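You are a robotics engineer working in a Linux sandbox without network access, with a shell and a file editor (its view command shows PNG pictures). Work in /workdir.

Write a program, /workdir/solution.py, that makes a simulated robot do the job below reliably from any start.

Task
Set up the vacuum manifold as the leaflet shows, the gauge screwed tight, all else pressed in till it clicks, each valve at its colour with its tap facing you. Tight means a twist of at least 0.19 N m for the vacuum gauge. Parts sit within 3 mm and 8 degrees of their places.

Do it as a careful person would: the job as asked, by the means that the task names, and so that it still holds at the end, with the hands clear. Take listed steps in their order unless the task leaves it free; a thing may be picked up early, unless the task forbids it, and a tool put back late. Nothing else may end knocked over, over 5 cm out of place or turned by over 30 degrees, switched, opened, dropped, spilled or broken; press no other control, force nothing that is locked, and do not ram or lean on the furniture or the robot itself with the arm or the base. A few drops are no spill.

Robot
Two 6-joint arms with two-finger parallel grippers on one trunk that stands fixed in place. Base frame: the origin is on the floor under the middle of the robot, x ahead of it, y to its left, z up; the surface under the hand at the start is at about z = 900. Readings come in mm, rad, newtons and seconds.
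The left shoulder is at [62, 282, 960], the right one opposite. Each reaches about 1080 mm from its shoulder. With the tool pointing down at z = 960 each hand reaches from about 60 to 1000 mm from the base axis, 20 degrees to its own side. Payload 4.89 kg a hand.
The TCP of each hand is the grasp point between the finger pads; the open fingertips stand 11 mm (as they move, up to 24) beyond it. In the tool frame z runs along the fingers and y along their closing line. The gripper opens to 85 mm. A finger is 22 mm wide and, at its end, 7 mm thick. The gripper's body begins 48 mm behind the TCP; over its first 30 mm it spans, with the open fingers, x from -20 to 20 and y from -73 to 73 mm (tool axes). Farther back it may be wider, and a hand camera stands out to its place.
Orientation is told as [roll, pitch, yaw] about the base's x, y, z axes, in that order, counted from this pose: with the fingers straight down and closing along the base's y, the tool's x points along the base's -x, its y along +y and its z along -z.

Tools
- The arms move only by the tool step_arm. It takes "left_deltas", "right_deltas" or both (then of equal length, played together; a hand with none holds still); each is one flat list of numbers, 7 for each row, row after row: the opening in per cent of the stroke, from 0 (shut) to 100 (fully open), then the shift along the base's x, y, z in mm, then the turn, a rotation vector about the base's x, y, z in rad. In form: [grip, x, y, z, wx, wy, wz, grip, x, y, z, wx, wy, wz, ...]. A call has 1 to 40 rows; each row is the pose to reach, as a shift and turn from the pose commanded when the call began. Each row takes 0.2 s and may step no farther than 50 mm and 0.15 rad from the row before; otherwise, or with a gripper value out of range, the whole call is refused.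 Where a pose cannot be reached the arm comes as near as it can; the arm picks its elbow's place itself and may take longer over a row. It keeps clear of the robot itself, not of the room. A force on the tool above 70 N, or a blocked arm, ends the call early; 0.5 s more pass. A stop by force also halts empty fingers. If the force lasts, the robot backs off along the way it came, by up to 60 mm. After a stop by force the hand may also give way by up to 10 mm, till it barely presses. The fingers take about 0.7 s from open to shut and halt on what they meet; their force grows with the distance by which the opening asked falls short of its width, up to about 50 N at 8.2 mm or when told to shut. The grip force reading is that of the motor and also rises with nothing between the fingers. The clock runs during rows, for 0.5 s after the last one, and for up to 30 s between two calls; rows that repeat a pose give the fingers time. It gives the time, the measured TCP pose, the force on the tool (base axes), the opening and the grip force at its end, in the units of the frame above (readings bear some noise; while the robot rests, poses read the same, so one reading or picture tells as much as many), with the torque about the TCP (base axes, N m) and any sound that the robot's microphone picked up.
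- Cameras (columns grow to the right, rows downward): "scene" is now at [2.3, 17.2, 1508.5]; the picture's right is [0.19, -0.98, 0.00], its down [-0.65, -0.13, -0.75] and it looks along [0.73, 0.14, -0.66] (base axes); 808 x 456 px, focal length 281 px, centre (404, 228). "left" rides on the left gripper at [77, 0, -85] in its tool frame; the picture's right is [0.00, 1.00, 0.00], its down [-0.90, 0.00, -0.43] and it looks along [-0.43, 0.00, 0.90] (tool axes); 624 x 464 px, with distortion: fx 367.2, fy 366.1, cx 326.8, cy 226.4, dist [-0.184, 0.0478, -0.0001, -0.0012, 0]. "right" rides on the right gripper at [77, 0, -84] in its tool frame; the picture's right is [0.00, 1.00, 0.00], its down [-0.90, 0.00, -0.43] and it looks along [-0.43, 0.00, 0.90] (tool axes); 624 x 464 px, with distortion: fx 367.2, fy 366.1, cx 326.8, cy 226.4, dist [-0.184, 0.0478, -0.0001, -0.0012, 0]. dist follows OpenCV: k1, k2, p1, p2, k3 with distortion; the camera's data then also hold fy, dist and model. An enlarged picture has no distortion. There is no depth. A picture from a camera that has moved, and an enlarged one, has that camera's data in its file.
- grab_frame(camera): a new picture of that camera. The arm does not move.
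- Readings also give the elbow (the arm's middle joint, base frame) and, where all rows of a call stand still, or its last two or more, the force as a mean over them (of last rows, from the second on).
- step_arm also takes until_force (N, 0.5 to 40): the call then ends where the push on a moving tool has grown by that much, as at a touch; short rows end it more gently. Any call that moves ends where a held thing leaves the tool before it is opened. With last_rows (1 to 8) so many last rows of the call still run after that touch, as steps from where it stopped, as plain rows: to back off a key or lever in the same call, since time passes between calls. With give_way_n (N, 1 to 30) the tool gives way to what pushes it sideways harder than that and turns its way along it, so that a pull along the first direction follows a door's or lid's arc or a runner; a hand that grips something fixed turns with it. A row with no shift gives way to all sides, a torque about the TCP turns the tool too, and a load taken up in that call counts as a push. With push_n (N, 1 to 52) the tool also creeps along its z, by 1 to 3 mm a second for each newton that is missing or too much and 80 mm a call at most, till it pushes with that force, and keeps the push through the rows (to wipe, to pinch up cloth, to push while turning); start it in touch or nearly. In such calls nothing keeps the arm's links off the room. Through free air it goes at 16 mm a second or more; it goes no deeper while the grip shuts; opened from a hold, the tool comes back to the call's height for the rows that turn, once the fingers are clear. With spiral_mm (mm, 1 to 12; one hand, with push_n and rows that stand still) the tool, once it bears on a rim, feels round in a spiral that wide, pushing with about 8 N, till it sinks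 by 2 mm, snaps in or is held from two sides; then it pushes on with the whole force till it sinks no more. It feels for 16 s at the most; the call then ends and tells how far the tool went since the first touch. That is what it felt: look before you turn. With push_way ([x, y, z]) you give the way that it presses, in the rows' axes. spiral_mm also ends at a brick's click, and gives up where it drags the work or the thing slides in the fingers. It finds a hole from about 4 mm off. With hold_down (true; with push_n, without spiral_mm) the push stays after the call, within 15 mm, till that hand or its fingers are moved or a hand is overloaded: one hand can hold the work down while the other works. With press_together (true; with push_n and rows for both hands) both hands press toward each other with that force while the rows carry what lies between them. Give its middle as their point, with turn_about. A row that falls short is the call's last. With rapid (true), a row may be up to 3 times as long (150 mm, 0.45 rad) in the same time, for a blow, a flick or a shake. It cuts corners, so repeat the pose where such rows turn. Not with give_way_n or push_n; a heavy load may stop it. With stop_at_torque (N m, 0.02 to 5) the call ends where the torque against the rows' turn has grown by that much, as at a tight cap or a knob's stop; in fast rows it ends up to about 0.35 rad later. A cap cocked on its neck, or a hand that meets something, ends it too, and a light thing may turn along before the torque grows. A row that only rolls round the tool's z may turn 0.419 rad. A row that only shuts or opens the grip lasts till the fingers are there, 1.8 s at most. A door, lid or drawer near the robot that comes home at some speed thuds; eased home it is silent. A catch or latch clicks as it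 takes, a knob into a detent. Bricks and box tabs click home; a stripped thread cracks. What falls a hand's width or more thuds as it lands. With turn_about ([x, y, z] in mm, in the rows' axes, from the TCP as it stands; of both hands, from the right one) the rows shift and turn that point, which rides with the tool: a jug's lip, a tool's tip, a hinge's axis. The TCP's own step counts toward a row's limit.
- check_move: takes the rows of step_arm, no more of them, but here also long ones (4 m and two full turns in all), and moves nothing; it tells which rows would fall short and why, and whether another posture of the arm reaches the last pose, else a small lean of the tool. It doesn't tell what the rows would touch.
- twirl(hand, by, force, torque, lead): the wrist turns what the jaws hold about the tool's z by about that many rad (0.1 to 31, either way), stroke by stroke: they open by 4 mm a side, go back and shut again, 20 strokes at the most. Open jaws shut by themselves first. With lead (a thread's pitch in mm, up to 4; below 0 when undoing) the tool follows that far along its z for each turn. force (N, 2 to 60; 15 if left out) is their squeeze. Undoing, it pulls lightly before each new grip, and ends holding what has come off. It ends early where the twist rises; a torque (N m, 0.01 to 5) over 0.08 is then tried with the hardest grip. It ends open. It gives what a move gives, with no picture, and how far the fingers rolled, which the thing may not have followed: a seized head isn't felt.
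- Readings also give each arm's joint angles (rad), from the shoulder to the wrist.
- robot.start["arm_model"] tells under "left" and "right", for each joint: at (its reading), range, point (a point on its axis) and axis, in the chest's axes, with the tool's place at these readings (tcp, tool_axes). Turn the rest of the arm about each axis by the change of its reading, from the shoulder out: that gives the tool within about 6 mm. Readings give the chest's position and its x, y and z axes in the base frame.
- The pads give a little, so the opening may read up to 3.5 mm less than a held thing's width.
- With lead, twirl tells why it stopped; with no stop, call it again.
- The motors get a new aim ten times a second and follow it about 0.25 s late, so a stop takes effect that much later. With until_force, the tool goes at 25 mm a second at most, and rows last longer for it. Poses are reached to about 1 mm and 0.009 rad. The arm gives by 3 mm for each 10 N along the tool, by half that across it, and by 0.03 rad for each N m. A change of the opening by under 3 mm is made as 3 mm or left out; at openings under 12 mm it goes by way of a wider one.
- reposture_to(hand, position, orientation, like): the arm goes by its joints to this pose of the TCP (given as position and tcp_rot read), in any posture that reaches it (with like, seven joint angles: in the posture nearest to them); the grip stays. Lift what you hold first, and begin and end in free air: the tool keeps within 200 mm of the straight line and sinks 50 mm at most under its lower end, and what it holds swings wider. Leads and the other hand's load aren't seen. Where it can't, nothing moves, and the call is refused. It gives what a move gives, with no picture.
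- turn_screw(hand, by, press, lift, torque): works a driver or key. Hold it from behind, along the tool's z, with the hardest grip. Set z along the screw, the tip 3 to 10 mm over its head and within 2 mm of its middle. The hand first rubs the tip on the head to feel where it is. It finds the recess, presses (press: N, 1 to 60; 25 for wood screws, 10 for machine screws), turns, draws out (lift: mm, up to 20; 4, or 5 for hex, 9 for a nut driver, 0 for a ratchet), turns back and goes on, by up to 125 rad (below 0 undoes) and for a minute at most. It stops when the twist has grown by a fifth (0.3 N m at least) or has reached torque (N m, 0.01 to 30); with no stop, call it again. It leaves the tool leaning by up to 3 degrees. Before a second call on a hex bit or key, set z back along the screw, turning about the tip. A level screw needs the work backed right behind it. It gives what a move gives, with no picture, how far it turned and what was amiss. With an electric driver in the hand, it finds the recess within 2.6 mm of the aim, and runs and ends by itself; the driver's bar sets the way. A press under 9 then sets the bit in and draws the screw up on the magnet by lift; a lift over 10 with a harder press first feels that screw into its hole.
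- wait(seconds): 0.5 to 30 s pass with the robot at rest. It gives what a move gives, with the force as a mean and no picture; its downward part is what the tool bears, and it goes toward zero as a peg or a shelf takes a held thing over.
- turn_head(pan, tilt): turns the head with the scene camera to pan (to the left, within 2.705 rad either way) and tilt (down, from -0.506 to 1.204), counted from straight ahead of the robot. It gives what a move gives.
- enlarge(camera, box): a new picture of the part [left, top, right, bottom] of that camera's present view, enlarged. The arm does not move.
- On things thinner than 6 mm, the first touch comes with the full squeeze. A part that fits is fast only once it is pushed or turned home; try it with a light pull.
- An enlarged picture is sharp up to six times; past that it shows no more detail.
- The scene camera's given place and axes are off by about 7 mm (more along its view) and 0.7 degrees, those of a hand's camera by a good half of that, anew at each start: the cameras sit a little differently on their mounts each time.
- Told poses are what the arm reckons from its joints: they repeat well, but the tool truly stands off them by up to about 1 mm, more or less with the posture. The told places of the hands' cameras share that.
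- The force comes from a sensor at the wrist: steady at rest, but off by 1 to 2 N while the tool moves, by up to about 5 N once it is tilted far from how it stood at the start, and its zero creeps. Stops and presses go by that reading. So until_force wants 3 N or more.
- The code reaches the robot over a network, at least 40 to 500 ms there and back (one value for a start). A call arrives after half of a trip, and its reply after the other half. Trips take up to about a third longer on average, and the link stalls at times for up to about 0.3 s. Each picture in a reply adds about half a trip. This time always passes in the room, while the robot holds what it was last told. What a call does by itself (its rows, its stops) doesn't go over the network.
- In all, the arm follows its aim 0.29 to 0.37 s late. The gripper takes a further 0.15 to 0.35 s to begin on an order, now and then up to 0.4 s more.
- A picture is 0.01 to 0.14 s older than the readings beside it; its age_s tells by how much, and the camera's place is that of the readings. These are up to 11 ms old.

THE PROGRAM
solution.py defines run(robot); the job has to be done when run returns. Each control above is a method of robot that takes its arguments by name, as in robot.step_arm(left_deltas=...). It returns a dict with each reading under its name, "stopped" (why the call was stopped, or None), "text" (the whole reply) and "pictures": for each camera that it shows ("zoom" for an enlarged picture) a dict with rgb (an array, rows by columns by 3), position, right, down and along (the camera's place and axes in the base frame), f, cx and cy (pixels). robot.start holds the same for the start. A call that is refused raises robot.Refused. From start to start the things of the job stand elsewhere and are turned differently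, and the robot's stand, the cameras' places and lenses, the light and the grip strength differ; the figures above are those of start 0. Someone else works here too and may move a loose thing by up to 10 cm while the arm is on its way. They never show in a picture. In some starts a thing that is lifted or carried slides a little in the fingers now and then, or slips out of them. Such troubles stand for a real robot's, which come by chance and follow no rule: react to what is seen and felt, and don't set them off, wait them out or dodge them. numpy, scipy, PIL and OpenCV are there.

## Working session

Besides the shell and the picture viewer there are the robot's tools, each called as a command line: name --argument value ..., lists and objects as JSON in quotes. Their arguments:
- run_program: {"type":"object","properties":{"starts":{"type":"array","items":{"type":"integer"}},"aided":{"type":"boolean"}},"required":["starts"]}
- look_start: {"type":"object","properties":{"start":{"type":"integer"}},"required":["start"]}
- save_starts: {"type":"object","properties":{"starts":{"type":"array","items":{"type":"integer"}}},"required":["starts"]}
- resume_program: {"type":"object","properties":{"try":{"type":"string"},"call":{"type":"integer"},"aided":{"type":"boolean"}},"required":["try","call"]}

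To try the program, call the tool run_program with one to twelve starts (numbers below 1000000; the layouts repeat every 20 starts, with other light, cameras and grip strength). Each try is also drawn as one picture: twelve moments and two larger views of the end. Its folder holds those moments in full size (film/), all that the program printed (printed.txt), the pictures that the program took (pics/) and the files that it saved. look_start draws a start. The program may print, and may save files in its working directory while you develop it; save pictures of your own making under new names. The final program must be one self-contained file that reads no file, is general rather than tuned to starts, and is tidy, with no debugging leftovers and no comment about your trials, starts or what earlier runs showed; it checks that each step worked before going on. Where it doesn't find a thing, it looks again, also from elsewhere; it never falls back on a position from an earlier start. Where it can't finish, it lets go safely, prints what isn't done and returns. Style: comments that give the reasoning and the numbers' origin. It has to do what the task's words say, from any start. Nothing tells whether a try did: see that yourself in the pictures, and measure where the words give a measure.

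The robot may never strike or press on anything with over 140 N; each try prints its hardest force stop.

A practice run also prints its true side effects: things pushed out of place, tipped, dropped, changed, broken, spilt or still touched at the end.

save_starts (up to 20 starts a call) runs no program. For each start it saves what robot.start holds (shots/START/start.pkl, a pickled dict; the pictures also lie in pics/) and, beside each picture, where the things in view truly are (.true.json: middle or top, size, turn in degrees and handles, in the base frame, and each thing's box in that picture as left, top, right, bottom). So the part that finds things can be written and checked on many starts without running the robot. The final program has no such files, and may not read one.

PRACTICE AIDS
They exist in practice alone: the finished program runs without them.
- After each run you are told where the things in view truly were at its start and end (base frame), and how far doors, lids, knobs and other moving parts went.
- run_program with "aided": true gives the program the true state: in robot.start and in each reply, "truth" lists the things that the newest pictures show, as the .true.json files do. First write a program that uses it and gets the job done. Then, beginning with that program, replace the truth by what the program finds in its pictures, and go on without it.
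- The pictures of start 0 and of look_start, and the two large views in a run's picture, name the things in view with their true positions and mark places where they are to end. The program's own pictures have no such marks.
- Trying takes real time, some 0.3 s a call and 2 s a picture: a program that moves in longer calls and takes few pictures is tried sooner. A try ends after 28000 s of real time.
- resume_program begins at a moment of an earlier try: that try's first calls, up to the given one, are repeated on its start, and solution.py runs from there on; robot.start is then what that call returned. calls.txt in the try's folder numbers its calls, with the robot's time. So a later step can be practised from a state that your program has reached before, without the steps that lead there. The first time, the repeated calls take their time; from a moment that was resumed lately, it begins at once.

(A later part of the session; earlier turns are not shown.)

```bash
cd /workdir && for s in 0 8 12; do echo == $s; sed -n '/drag_out/,$p' runs/037_start$s/log.txt | grep -E "step_arm|DRAG|FAIL|^ *[0-9]+ +[0-9.]+ +grasp left" | uniq -f2 | sed 's/stopped in row//; s/the commanded pose[a-z ]*//' | cut -c1-140 | tail -17; done
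```

```text
== 0
 51   98.5    grasp left c0.00 w0 lean0 yaw-15 [710.23  76.62 943.21] 0.0s
 54  108.7    . step_arm left  16 (left hand): touch; [] [710.7, 76.5, 942.2] [0.2, -1.0, 1.3]
 60  120.0 !! DRAG sto[711  74 911]t90 -> ['sto[726  68 911]t89']
 60  120.0    grasp left c0.00 w0 lean0 yaw-15 [633.12 513.59 943.16] 0.0s
 63  129.6    grasp left c0.05 w0 lean0 yaw-45 [633.5  511.33 942.9 ] 0.0s
 66  133.7    grasp left c0.00 w0 lean0 yaw-45 [633.41 511.21 943.03] 0.0s
 69  148.7    . step_arm left  15 (left hand): touch; [] [633.3, 511.8, 941.7] [-0.2, -0.5, 1.3]
 75  160.3 !! DRAG sto[636 515 911]t91 -> ['sto[643 506 911]t90']
 75  160.3    grasp left c0.05 w0 lean0 yaw-15 [678.07 314.46 943.44] 0.0s
 78  167.4    grasp left c0.00 w0 lean0 yaw-15 [677.16 313.89 943.34] 0.0s
 81  178.3    . step_arm left  15 (left hand): touch; [] [677.1, 313.9, 942.0] [0.1, -0.6, 1.2]
 87  189.5 !! DRAG red[665 303 911]t91 -> ['red[680 289 911]t90']
 87  189.5    grasp left c0.00 w0 lean0 yaw-15 [544.5  360.28 943.34] 0.0s
 90  199.9    grasp left c0.00 w0 lean0 yaw-15 [543.73 360.15 943.22] 0.0s
 93  211.0    . step_arm left  15 (left hand): touch; [] [543.6, 359.8, 941.6] [0.2, -1.4, 2.2]
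 95  216.0    . step_arm left  10 (left hand): touch; [] [547.4, 346.0, 942.0] [-1.5, -0.6, 4.1]
 99  220.6 !! DRAG blu[560 354 912]t92 -> ['blu[562 347 911]t91']
== 8
 49   44.6    grasp left c0.03 w0 lean0 yaw-15 [852.73  89.32 943.1 ] 0.0s
 52   70.6    grasp left c0.00 w0 lean0 yaw-15 [853.54  88.61 943.09] 0.0s
 55   79.2    . step_arm left  17 (left hand): touch; [] [853.8, 88.8, 941.0] [-0.6, -0.2, 1.4]
 57   83.6    . step_arm left  12 (left hand): touch; [] [869.8, 93.4, 941.9] [-0.7, 0.5, 0.3]
 61   87.5 !! DRAG sto[856  88 911]t90 -> ['sto[861  93 911]t90']
 61   87.5    grasp left c0.39 w0 lean0 yaw-75 [788.08 506.01 943.22] 0.1s
 64   95.1    grasp left c0.28 w0 lean0 yaw-75 [788.54 505.44 943.24] 0.1s
 67  103.8    . step_arm left  16 (left hand): touch; [] [788.6, 505.3, 941.5] [-0.3, 0.0, 1.4]
 73  113.3 !! DRAG sto[786 504 911]t91 -> ['sto[785 503 911]t89']
 73  113.3    grasp left c0.10 w0 lean0 yaw-15 [850.53 311.48 943.46] 0.0s
 76  122.1    grasp left c0.00 w0 lean0 yaw-15 [850.76 311.34 943.42] 0.0s
 79  130.8    . step_arm left  16 (left hand): touch; [] [850.6, 311.4, 941.6] [0.3, -0.3, 1.4]
 85  140.4 !! DRAG red[836 302 912]t91 -> ['red[843 292 913]t89']
 85  140.4    grasp left c1.11 w0 lean15 yaw-15 [873.96 421.28 944.43] 0.6s
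 89  150.7    grasp left c1.08 w0 lean15 yaw-15 [874.16 421.34 944.55] 0.6s
 92  160.4    . step_arm left  15 (left hand): touch; [] [875.0, 421.3, 943.6] [-0.2, 0.7, 0.7]
 98  169.8 !! DRAG gre[875 438 912]t92 -> ['gre[876 439 912]t92']
== 12
 63   98.1    . step_arm left  15 (left hand): touch; [] [641.5, 364.4, 941.3] [0.0, 0.0, 1.1]
 65  101.9    . step_arm left  8 (left hand): touch; [] [646.3, 372.7, 940.8] [-0.6, -0.3, 3.1]
 69  105.4 !! DRAG sto[645 365 910]t90 -> ['sto[645 366 910]t90']
 69  105.4    grasp left c1.14 w0 lean15 yaw15 [865.28  20.1  942.85] 1.4s
 73  115.8    grasp left c1.13 w0 lean15 yaw45 [863.12  21.85 942.88] 1.3s
 76  120.0    grasp left c1.13 w0 lean15 yaw15 [863.67  21.77 942.93] 1.3s
 79  123.9    grasp left c1.23 w0 lean15 yaw-75 [863.18  20.93 942.88] 1.5s
 82  129.7 !! FAIL sto[866  23 910]t90 the stopper looks different each time
 82  129.7    grasp left c0.67 w0 lean0 yaw-15 [853.15 448.14 942.22] 0.5s
 86  140.4    grasp left c0.56 w0 lean0 yaw-15 [852.74 448.39 942.13] 0.4s
 89  152.3    . step_arm left  15 (left hand): touch; [] [852.9, 448.0, 941.1] [-0.1, -0.2, 0.8]
 95  161.5 !! DRAG gre[873 457 910]t92 -> ['gre[873 457 910]t91']
 95  161.5    grasp left c1.14 w0 lean15 yaw-45 [722.5  453.33 943.81] 0.6s
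 98  173.2    grasp left c0.85 w0 lean15 yaw-75 [722.95 449.99 943.02] 0.3s
101  178.9    grasp left c0.80 w0 lean15 yaw-75 [722.7  449.71 943.08] 0.3s
104  190.2    . step_arm left  12 (left hand): touch; [] [722.1, 449.7, 943.4] [0.0, -0.5, 1.4]
110  200.2 !! DRAG yel[728 468 916]t108 -> ['yel[727 467 915]t106']
```

```bash
cd /workdir && wc -l src/*.py && ls dev runs | head -120
```

```text
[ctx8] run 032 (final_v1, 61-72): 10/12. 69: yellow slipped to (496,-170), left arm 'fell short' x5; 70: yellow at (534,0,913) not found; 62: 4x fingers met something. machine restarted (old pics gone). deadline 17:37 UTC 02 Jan
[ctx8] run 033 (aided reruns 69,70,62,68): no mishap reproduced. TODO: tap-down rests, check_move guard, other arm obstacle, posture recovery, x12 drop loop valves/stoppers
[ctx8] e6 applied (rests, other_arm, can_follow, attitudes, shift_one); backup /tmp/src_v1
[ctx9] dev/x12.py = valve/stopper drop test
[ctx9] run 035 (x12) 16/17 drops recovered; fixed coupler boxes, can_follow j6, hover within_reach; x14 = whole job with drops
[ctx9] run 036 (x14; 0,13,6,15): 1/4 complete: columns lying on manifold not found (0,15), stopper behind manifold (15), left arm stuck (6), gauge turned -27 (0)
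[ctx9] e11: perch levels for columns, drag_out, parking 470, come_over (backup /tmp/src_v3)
    16 src/00_doc.py
   100 src/10_geom.py
   183 src/20_shapes.py
   175 src/25_things.py
   254 src/30_view.py
   252 src/40_arm.py
   258 src/50_bench.py
   153 src/60_plan.py
   299 src/70_scout.py
   463 src/80_job.py
  2153 total
dev:
base0.py
benches.pkl
build.py
d1.py
e1.py
e2.py
e3.py
e4.py
e5.py
e6.py
e7.py
final_v1.py
g1.py
g2.py
lib.py
lint.py
mc.py
mc2.py
mont.py
ov.py
plantest.py
pt2.py
sub.py
t_agree.py
t_agree2.py
t_asm.py
t_col.py
t_drop.py
t_fits.py
t_lab.py
t_lay.py
t_rack.py
t_rec.py
t_show.py
t_show2.py
t_spot.py
t_wedge.py
t_why.py
wrap.py
x1.py
x10.py
x11.py
x12.py
x13.py
x14.py
x15.py
x2.py
x3.py
x4.py
x5.py
x6.py
x7.py
x8.py
x9.py

runs:
002_start0
003_start0
004_start0
005_start0
005_start5
006_start0
007_start0
008_start0
009_start0
010_start20
010_start21
010_start22
010_start23
010_start24
010_start25
010_start26
010_start27
010_start28
010_start29
011_start30
011_start31
011_start32
011_start33
011_start34
011_start35
011_start36
011_start37
011_start38
011_start39
012_start0
013_start0
014_start0
015_start0
016_start0
017_start0
018_start0
019_start40
019_start51
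019_start53
020_start0
020_start11
021_start0
021_start11
022_start0
022_start11
022_start13
023_start41
023_start42
023_start43
023_start44
024_start45
024_start46
024_start47
024_start48
024_start49
024_start50
024_start52
024_start54
025_start48
026_start43
026_start46
027_start0
027_start1
```

```bash
cd /workdir && cat src/80_job.py
```

```text
# ---------------------------------------------------------------------------
# The job.
# ---------------------------------------------------------------------------
ATTEMPTS = 9
TIGHT = 0.25  # N m: a third more than the job asks for, which covers the sensor's error
TOP_LEANS = np.radians((0, -10, 10, -20, 20, -30, 30, -38, 38, -45, 45))


def pinches(part, place):
    """Grasps of a lying part by its lower end alone, with the camera on the side of its
    top: they leave the top free for the other hand."""
    return [g for g in grasps(place, [part.pinch]) if g.tool[:3, 0] @ place[:3, 2] > 0.99]


def from_above(part, line, lean=0.0):
    """The tool's pose, in a part's frame, for a grasp round its top that closes along a line."""
    z = rot(lean * line) @ -Z
    point = (part.length - part.bite / 2) * Z
    return pose(axes_from(z, np.cross(line, z)), point - z * (fingertips(part.width) - part.bite / 2))


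def attitudes(hand):
    """Poses of the tool, best first, from which the held part falls on its side as it is let
    go: its axis near level, and a valve rolled past the 35 degrees at which it would sit down
    on its tap."""
    def cost(tilt):
        tap, _, top = (hand.aim @ turn(tilt) @ hand.grasp)[2, :3]
        on_tap = hand.part in VALVES.values() and tap < -0.72 * math.sqrt(max(1 - top * top, 0.1))
        return norm(tilt) + 6 * max(abs(top) - 0.4, 0) + 2 * on_tap

    tilts = [vec(x, y, 0) for x in (0, 0.85, -0.85) for y in (0, 0.5, -0.5, 0.9, -0.9, 1.2, -1.2)]
    return [hand.aim @ turn(tilt) for tilt in sorted(tilts, key=cost)]


class Job(Scout):
    def come_over(self, hand, part, place, ways):
        """Bring the hand over the best of the grasps that `ways` gives for a loose part's pose,
        till a look from there bears that choice out.  Gives the pose and the grasp."""
        for look in range(4):
            grasp = best_grasp(hand, self.bench, part, place, ways(place))
            if not grasp:
                raise Trouble(f"the {hand.side} hand can't get at the {part.name}")
            hover, hand.opening = within_reach(hand, back(grasp.tool, HOVER)), grasp.opening
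            change = inv(hand.aim) @ hover
            if look and norm(change[:3, 3]) < 25 and norm(rotvec(change[:3, :3])) < 0.3:
                return place, grasp
            with self.bench.trying(hand, grasp.tool):
                self.go(hand, hover)
            place = self.find_again(hand, part, place)
        raise Trouble(f"the {part.name} looks different each time")

    def take(self, hand, part, place, ways, leeway=3.0):
        place, grasp = self.come_over(hand, part, place, ways)
        with self.bench.trying(hand, grasp.tool):
            self.close_in(hand, part, grasp, leeway)
        self.bench.forget(part, place)
        hand.part, hand.grasp = part, inv(hand.tool) @ place

    def close_in(self, hand, part, grasp, leeway):
        """Feel the last way to a grasp, and shut.  A width within `leeway` of the planned one
        shows that the part hasn't turned."""
        start = within_reach(hand, back(grasp.tool, HOVER - 10))
        hand.move(start, stride=10)
        hand.approach(back(grasp.tool, 14))
        if hand.feel(grasp.tool):
            if norm(hand.aim[:3, 3] - grasp.tool[:3, 3]) > 2.5:
                hand.back_off(back(grasp.tool, 18), start)
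                raise Trouble(f"the fingers met something beside the {part.name}")
            hand.move(back(hand.aim, 1))
        # Taken lengthwise or askew, a part may shoot out of a hard grip like a pip.
        hand.clasp(grasp.width if grasp.width > part.width else 0)
        if hand.empty or abs(hand.width - grasp.width) > leeway:
            self.let_go(hand, grasp.opening - hand.width)
            raise Trouble(f"the fingers didn't shut on the {part.name} as they should")

    def take_top(self, part, place, seat):
        """Grasp a standing part round its top; gives the hand, or None if neither can.
        At the far ports a wrist has to lean back toward its shoulder, so the part is taken
        with the least lean that will do at its seat, if possible with 6 mm of reach to spare
        for the grasp's errors.  The gauge, to be twirled, allows no lean."""
        hands = (self.right, self.left) if part in RACKED_AT else (self.left, self.right)
        for hand, spare, lean in itertools.product(hands, (6, 0), [0.0] if part is GAUGE else TOP_LEANS):
            tools = [from_above(part, line, lean) for line in FLATS]
            if part in VALVES.values():
                tools = [T for T in tools if self.facing(hand, part, inv(T), seat, spare) is not None]
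            elif self.facing(hand, part, inv(tools[0]), seat, spare) is None:
                continue

            def ways(T):
                return [Grasp(0, T @ tool, part.width) for tool in tools]

            if best_grasp(hand, self.bench, part, place, ways(place)):
                self.take(hand, part, place, ways)
                return hand
        return None

    def lift(self, hand):
        hand.move(up(hand.aim, 20), within_reach(hand, up(hand.aim, 60)), stride=10)
        self.check_width(hand)
        return hand

    def let_go(self, hand, by=9):
        hand.grip(hand.width + by)
        hand.part = None
        self.draw_back(hand)

    def draw_back(self, hand):
        """Along the fingers till they are clear of the deepest hold, and then on as far as
        a stretched arm can."""
        hand.move(back(hand.aim, COLUMN.bite + 5), within_reach(hand, back(hand.aim, HOVER)), stride=15)

    def lay_down(self, hand):
        """Lay the held part on the free bench in front of the tray, midway between the
        arms, on its side and turned so that the right wrist can pinch it."""
        bench, part = self.bench, hand.part
        table, things = bench.floor - TRAY_FLOOR, bench.obstacles(ground=False)
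        points = np.r_[finger_points(hand.width, hand.width + 9), apply(hand.grasp, part.hull)]
        spots = sorted((vec(apply(bench.tray, (-225, 0, 0))[0], y, 0) for y in (0, 80, -80)),
                       key=lambda spot: len(bench.failed_near(hand, spot)))
        for attitude, spot, yaw in itertools.product(attitudes(hand), spots,
                                                     (0, 0.8, -0.8, 1.6, -1.6, 2.4, -2.4)):
            tool = turn(yaw * Z) @ attitude
            tool = shift((spot - part.middle(tool @ hand.grasp)) * (1, 1, 0)) @ tool
            tool = up(tool, table - apply(tool, points)[:, 2].min())
            place = tool @ hand.grasp
            # The part may roll a little as it is let go.
            next_tools = [upright(place[:3, 3], heading(-place[:3, 2]) + roll) for roll in (-0.3, 0, 0.3)]
            if (hand.chain.reaches(tool) and all(map(self.right.chain.reaches, next_tools))
                    and clearance(things, apply(tool, points)).min() > 20
                    and arm_clears(hand, tool, things + bench.ground())):
                with bench.trying(hand, tool):
                    self.go(hand, up(tool, 25))
                hand.feel(up(tool, 1.5))  # just clear: a push from the bench could unseat it
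                self.let_go(hand)
                return self.look_after(hand, part, place)
        raise Trouble(f"there is no free place for the {part.name}")

    def hand_over(self):
        """The right hand holds a part by its lower end; the left takes it round its top.
        Both lean by 45 degrees, so that the wrists and cameras stay apart."""
        giver, taker, part = self.right, self.left, self.right.part
        meeting = vec(apply(self.bench.tray, (-130, 0, 0))[0], 0, self.bench.floor + 170)
        self.go(giver, pose(axes_from(vec(0, 1, -1), vec(0, 1, 1)), meeting))
        self.check_load(giver)
        place = giver.tool @ giver.grasp
        line = unit(place[:3, :3].T @ giver.tool[:3, 1] * (1, 1, 0))
        if part in VALVES.values():
            line = max(FLATS, key=lambda flat: flat @ line)
        tool = place @ from_above(part, line)
        taker.opening = part.width + 12
        travel(taker, back(tool, 110), self.bench)
        taker.move(back(tool, 25), stride=20)
        if taker.feel(tool):
            taker.back_off(back(tool, HOVER))
            raise Trouble(f"the left hand met the {part.name} too early")
        taker.grip(0)
        if abs(taker.width - part.width) > 2.5:
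            self.let_go(taker, part.width + 12 - taker.width)
            raise Trouble(f"the left hand missed the {part.name}")
        taker.part, taker.grasp = part, inv(taker.tool) @ giver.tool @ giver.grasp
        self.let_go(giver, 22)

    def fetch(self, part, seat):
        """Get a part into a hand, held round its top, and give that hand.  A lying part is
        pinched and handed over; if it is hemmed in, it is first moved to the free bench."""
        bench = self.bench
        for moves in range(4):
            places = self.seek(part)[::-1 if moves else 1]  # after a move, that one first
            # The gauge and the columns are also taken by their tops where they stand askew.
            for place in places:
                stands = place[2, 2] > (0.5 if part in RACKED_AT else 0.8)
                hand = stands and self.take_top(part, place, seat)
                if hand:
                    return self.lift(hand)
            for place in places:
                pinch = best_grasp(self.right, bench, part, place, pinches(part, place))
                if pinch and pinch.cost < (2.5 if moves else 1.1):
                    self.take(self.right, part, place, lambda T: pinches(part, T))
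                    self.lift(self.right)
                    self.hand_over()
                    return self.left
            self.shift_one(part, places)
        raise Trouble(f"the {part.name} doesn't come to lie so that it can be pinched")

    def easiest(self, part, places, ways):
        """(hand, place) for the best of these grasps, or None.  The left hand has the edge,
        as most loose parts lie on its side."""
        options = []
        for (hand, handicap), place in itertools.product(((self.left, 0), (self.right, 0.4)), places):
            grasp = best_grasp(hand, self.bench, part, place, ways(place))
            if grasp and grasp.cost < 5:  # a dearer one all but grazes something
                options.append((-grasp.cost - handicap, (hand, place)))
        return best_of(options)[1]

    def shift_one(self, part, places):
        """Move the part that is easiest to get at to the free bench, or else drag it out."""
        def holds(place):
            return grasps(place, part.holds)

        choice = self.easiest(part, places, holds)
        if not choice:
            return self.drag_out(part, places)
        hand, place = choice
        self.take(hand, part, place, holds, leeway=np.inf)
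        self.lay_down(self.lift(hand))

    def drag_out(self, part, places):
        """Where the fingers can't get round a part, their tips press on it and draw it along
        to where it has more room.  Rubber grips it better than the bench does."""
        bench, hold = self.bench, part.holds[0]

        def touches(place):
            local = place[:3, :3].T
            top = hold.point + local @ ((hold.width / 2 + 1) * Z)
            return grasps(place, [Hold(top, local @ line, 0, depths=(0,)) for line in FLATS[:6]])

        choice = self.easiest(part, places, touches)
        if not choice:
            raise Trouble(f"neither hand can get at the {part.name}")
        hand = choice[0]
        place, touch = self.come_over(hand, part, choice[1], touches)
        others = bench.obstacles(without=(part, place), ground=False)
        points = np.r_[apply(place, part.hull), apply(touch.tool, finger_points(0, touch.opening))]
        way = max((30 * rot(yaw * Z) @ X for yaw in YAWS),
                  key=lambda way: sum(clearance(others, points + t * way).min() for t in (0.1, 0.3, 1)))
        with bench.trying(hand, touch.tool):
            hand.grip(5)  # the gap between the tips keeps it from rolling
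            hand.approach(back(touch.tool, 10))
            if hand.feel(back(touch.tool, -6), stride=1):
                hand.move(up(hand.aim, -2), stride=1)  # about 4 N
                hand.feel(shift(way) @ hand.aim, 10.0)
            self.draw_back(hand)
        bench.forget(part, place)
        self.look_after(hand, part, shift(way) @ place)

    def facing(self, hand, part, grasp, seat, spare=0):
        """The seat (manifold frame), turned as the part is to sit on it, or None if the
        hand can't get there.  A valve's tap faces the robot; the other parts are round,
        and go in whichever way leaves the fingers room."""
        bench, options = self.bench, []
        obstacles, points = bench.obstacles(), finger_points(part.width, part.width + 9)
        for yaw in [0.0] if part in VALVES.values() else YAWS:
            tool = bench.manifold @ seat @ turn(yaw * Z) @ inv(grasp)
            room = clearance(obstacles, apply(tool, points)).min()
            farther = shift(spare * hand.chain.outward(tool[:3, 3])) @ tool
            if room > 1.5 and all(map(hand.chain.reaches, (tool, farther, up(farther, TIP + 10)))):
                options.append((min(room, 6) - angle(tool[:3, 0], hand.aim[:3, 0]), seat @ turn(yaw * Z)))
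        return best_of(options)[1]

    def line_up(self, hand, seat):
        """Hold the part over its seat, and look at both.  Gives the tool's pose with the
        part home."""
        bench = self.bench
        self.check_width(hand)
        seat = self.facing(hand, hand.part, hand.grasp, seat)
        if seat is None:
            raise Trouble(f"the {hand.side} hand can't bring the {hand.part.name} to its place")
        self.go(hand, up(bench.manifold @ seat @ inv(hand.grasp), TIP + 10))
        self.check_load(hand)
        self.check_manifold(hand, apply(bench.manifold, seat[:3, 3]))
        return bench.manifold @ seat @ inv(hand.grasp)

    def enter(self, hand, home, went_in):
        """Feel the tip into its hole.  The chamfer takes it from about 1.5 mm off; else
        it is tried round about, first along the line of sight, where the doubt is most."""
        sight = heading((home @ hand.grasp)[:3, 3] - (home @ hand.mount)[:3, 3])
        rings = [(0, 0)] + [(1.5, a) for a in (180, 0, 90, 270)] + [(2.8, a) for a in range(0, 360, 60)]
        self.link.clicked = False
        for radius, degrees in rings:
            goal = shift(rot((sight + math.radians(degrees)) * Z) @ (radius * X)) @ home
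            hand.move(up(goal, TIP + 3), stride=4)
            hand.feel(up(goal, -3), 6.0, 1.5)
            if went_in(hand, goal):
                return
            hand.move(up(goal, TIP + 3), stride=4)
            self.check_width(hand)
        raise Trouble(f"the {hand.part.name} didn't go into its hole")

    def press_home(self, hand, home):
        """Press till it clicks, and tell whether the tip is in its hole.  The arm gives way
        like a spring, about 1.8 N for each mm, so each step adds some 6 N; a push fit takes
        45 N at most.  Under half of that a tight tip sinks by over 2 mm, one on the rim by
        under 1 mm.  The click may come a little short of home, so a light push is made firm
        after it.  A tool that gets past home is sliding along the part."""
        start, rest = hand.aim, hand.read("wrist_force")[2]
        for depth in np.arange(3.5, 45, 3.5):
            push, height = hand.read("wrist_force")[2] - rest, hand.tool[2, 3]
            on_rim = height > max(start[2, 3] - 1.5, home[2, 3] + TIP / 2)
            if push > (18 if self.link.clicked else 22 if on_rim else 50) or height < home[2, 3] - 3:
                break
            if hand.play([up(start, 1.75 - depth), up(start, -depth)])["stopped"]:
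                break
        hand.move(up(hand.aim, hand.tool[2, 3] - hand.aim[2, 3]), stride=5)
        return self.link.clicked or not on_rim

    def snap_in(self, hand, home):
        """Without a click the part has jammed, or has slid in the fingers.  A light pull
        tells whether it can be taken out, or has to be left standing for a fresh grasp."""
        part = hand.part
        self.enter(hand, home, self.press_home)
        if self.link.clicked:
            return self.let_go(hand)
        pressed = hand.aim
        if hand.feel(up(home, TIP + 3), stride=0.5):
            hand.move(pressed)
            self.let_go(hand)
        raise Trouble(f"the {part.name} sank without a click")

    def screw_tight(self, hand):
        """The thread has a pitch of 1 mm and runs freely for about three turns."""
        # If the gauge has slid in the fingers, they first move back onto its axis.
        middle = apply(hand.tool @ hand.grasp, (0, 0, GAUGE.length - GAUGE.bite / 2))
        centred = shift(middle - (GAUGE.length - GAUGE.bite / 2) * Z) @ from_above(
            GAUGE, unit(hand.tool[:3, 1] * (1, 1, 0)))
        if norm((centred - hand.tool)[:2, 3]) > 1.5 or angle(hand.tool[:3, 2], -Z) > 0.035:
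            hand.grip(hand.width + 9)
            hand.move(centred, stride=3)
        for _ in range(6):
            reply = self.link.call("twirl", hand=hand.side, by=2 * math.pi, force=20, torque=TIGHT, lead=1.0)
            hand.aim, hand.opening, hand.part = hand.tool, hand.width, None
            if "twist" in (reply["stopped"] or "") and self.nip_up(hand) > TIGHT:
                return self.draw_back(hand)
        raise Trouble("the gauge didn't come tight")

    def nip_up(self, hand):
        """Turn the gauge through the last 0.12 rad, in which its seal drags with 0.33 N m,
        up to its stop.  There each step adds some 0.15 N m.  Gives the most twist read."""
        start, opening, rest, twist = hand.aim, hand.opening, hand.read("torque")[2], 0.0
        hand.grip(0)
        for roll in np.arange(0.006, 0.18, 0.006):
            reply = hand.play([start @ turn(roll * Z)] * 2)
            twist = max(twist, hand.read("torque")[2] - rest)
            if twist > 0.44 or reply["stopped"]:
                break
        hand.grip(opening)
        return twist

    def fit_part(self, part, seat):
        """Bring a part to its seat and fasten it there.  Gives the hand that did it."""
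        hand = next((hand for hand in (self.left, self.right) if hand.part is part), None)
        hand = hand or self.fetch(part, seat)
        home = self.line_up(hand, seat)
        if part is GAUGE:
            # Its thread meets the boss's 4 mm above home; the rim is at 9 mm.
            self.enter(hand, home, lambda hand, goal: hand.aim[2, 3] - goal[2, 3] < 6.5)
            self.screw_tight(hand)
        else:
            self.snap_in(hand, home)
        return hand

    def finish(self, part, seat, place):
        """Fasten a part that stands on its seat already.  It isn't lifted, as it may hold
        fast and take the manifold along; for the same reason it needn't click again."""
        self.bench.note(part, place)
        hand = self.take_top(part, place, seat)
        if not hand:
            raise Trouble(f"neither hand can get at the {part.name} on its seat")
        if part is GAUGE:
            self.screw_tight(hand)
            return hand
        place = hand.aim @ hand.grasp
        error = inv(place) @ self.bench.manifold @ seat
        if part in VALVES.values():
            hand.move(place @ turn(heading(error[:3, 0]) * Z) @ inv(hand.grasp))
        self.link.clicked = False
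        self.press_home(hand, hand.aim)
        self.let_go(hand)
        return hand

    def get_ready(self, attempt):
        if attempt:
            self.feel_hands()
        self.find_tray()
        self.set_up(self.right)
        self.find_rack()
        self.set_up(self.left)
        self.find_leaflet()
        self.find_holder()

    def feel_hands(self):
        """After a mishap: where the hands are, and whether they still hold anything."""
        for hand in (self.left, self.right):
            hand.aim = hand.tool
            if hand.part:
                hand.grip(0 if hand.empty else hand.opening)
                if hand.empty:
                    hand.part = None

    def recover(self, part, seat, keep):
        """Look at everything afresh, as things may have been moved or dropped, and lay down
        what the hands hold; with `keep`, a part that is held round its top stays in the hand.
        Gives the part's pose if it stands on its seat."""
        bench = self.bench
        self.feel_hands()
        lowest = min(self.left.aim, self.right.aim, key=lambda T: T[2, 3])  # the one that was at work
        self.find_manifold(self.right if self.left.part else self.left)
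        if not (self.left.part or self.right.part):
            hand = self.right if part in RACKED_AT else self.left
            standing = next(self.watch_seat(hand, part, seat, SIDES), None)
            if standing is not None:
                return standing
        self.find_rack()
        self.find_holder()
        self.hunt(part, self.unplaced(part), [apply(inv(bench.tray), lowest[:3, 3]) * (1, 1, 0), *OUTLOOKS])
        for hand in (self.left, self.right):
            if hand.part and not (keep and hand.grasp[2, 2] < -0.6):
                self.lay_down(hand)
        return None

    def do_step(self, name, part, seat, attempt):
        standing = self.recover(part, seat, keep=attempt % 2) if attempt else None
        hand = self.fit_part(part, seat) if standing is None else self.finish(part, seat, standing)
        self.bench.fitted[name] = part, seat
        if self.sits_wrong(hand, part, seat):
            if standing is None:
                del self.bench.fitted[name]
                raise Trouble("it doesn't sit as it should")
            print(f"Not done: {name} still sits wrong, and more force would only do harm.")

    def clear_hands(self):
        """Lay down whatever is still held, and take both hands away."""
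        self.feel_hands()
        for hand in (self.left, self.right):
            if hand.part:
                with contextlib.suppress(Trouble):
                    self.lay_down(hand)
        for hand in (self.left, self.right):
            with contextlib.suppress(Trouble):
                self.park(hand)


def steps():
    """(name, part, seat) in the leaflet's order.  The columns go on from the far port,
    so that the leaning hand is always over valves that are still bare."""
    ports = list(enumerate(zip(PORT_COLOURS, PORTS), 1))
    yield "the gauge", GAUGE, shift(BOSS)
    yield from ((f"the stopper in port {n}", STOPPER, shift(p)) for n, (c, p) in ports if c == "black")
    yield from ((f"the valve in port {n}", VALVES[c], shift(p) @ turn(math.pi * Z))
                for n, (c, p) in ports if c != "black")
    yield from ((f"the column on valve {n}", COLUMN, up(shift(p), VALVES[c].length))
                for n, (c, p) in ports if c != "black")


def persist(name, action, *arguments):
    """Repeat an action, which is told the attempt's number, till it goes through."""
    for attempt in range(ATTEMPTS):
        try:
            return action(*arguments, attempt)
        except Trouble as trouble:
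            print(f"With {name}: {trouble}.")
    raise Trouble(f"{name} went wrong {ATTEMPTS} times")


def run(robot):
    job = Job(robot)
    try:
        persist("the first look round", job.get_ready)
        for name, part, seat in steps():
            persist(name, job.do_step, name, part, seat)
    except Trouble as trouble:
        missing = [name for name, _, _ in steps() if name not in job.bench.fitted]
        print(f"Stopped, as {trouble}.  Not done: {', '.join(missing)}.")
    job.clear_hands()
```

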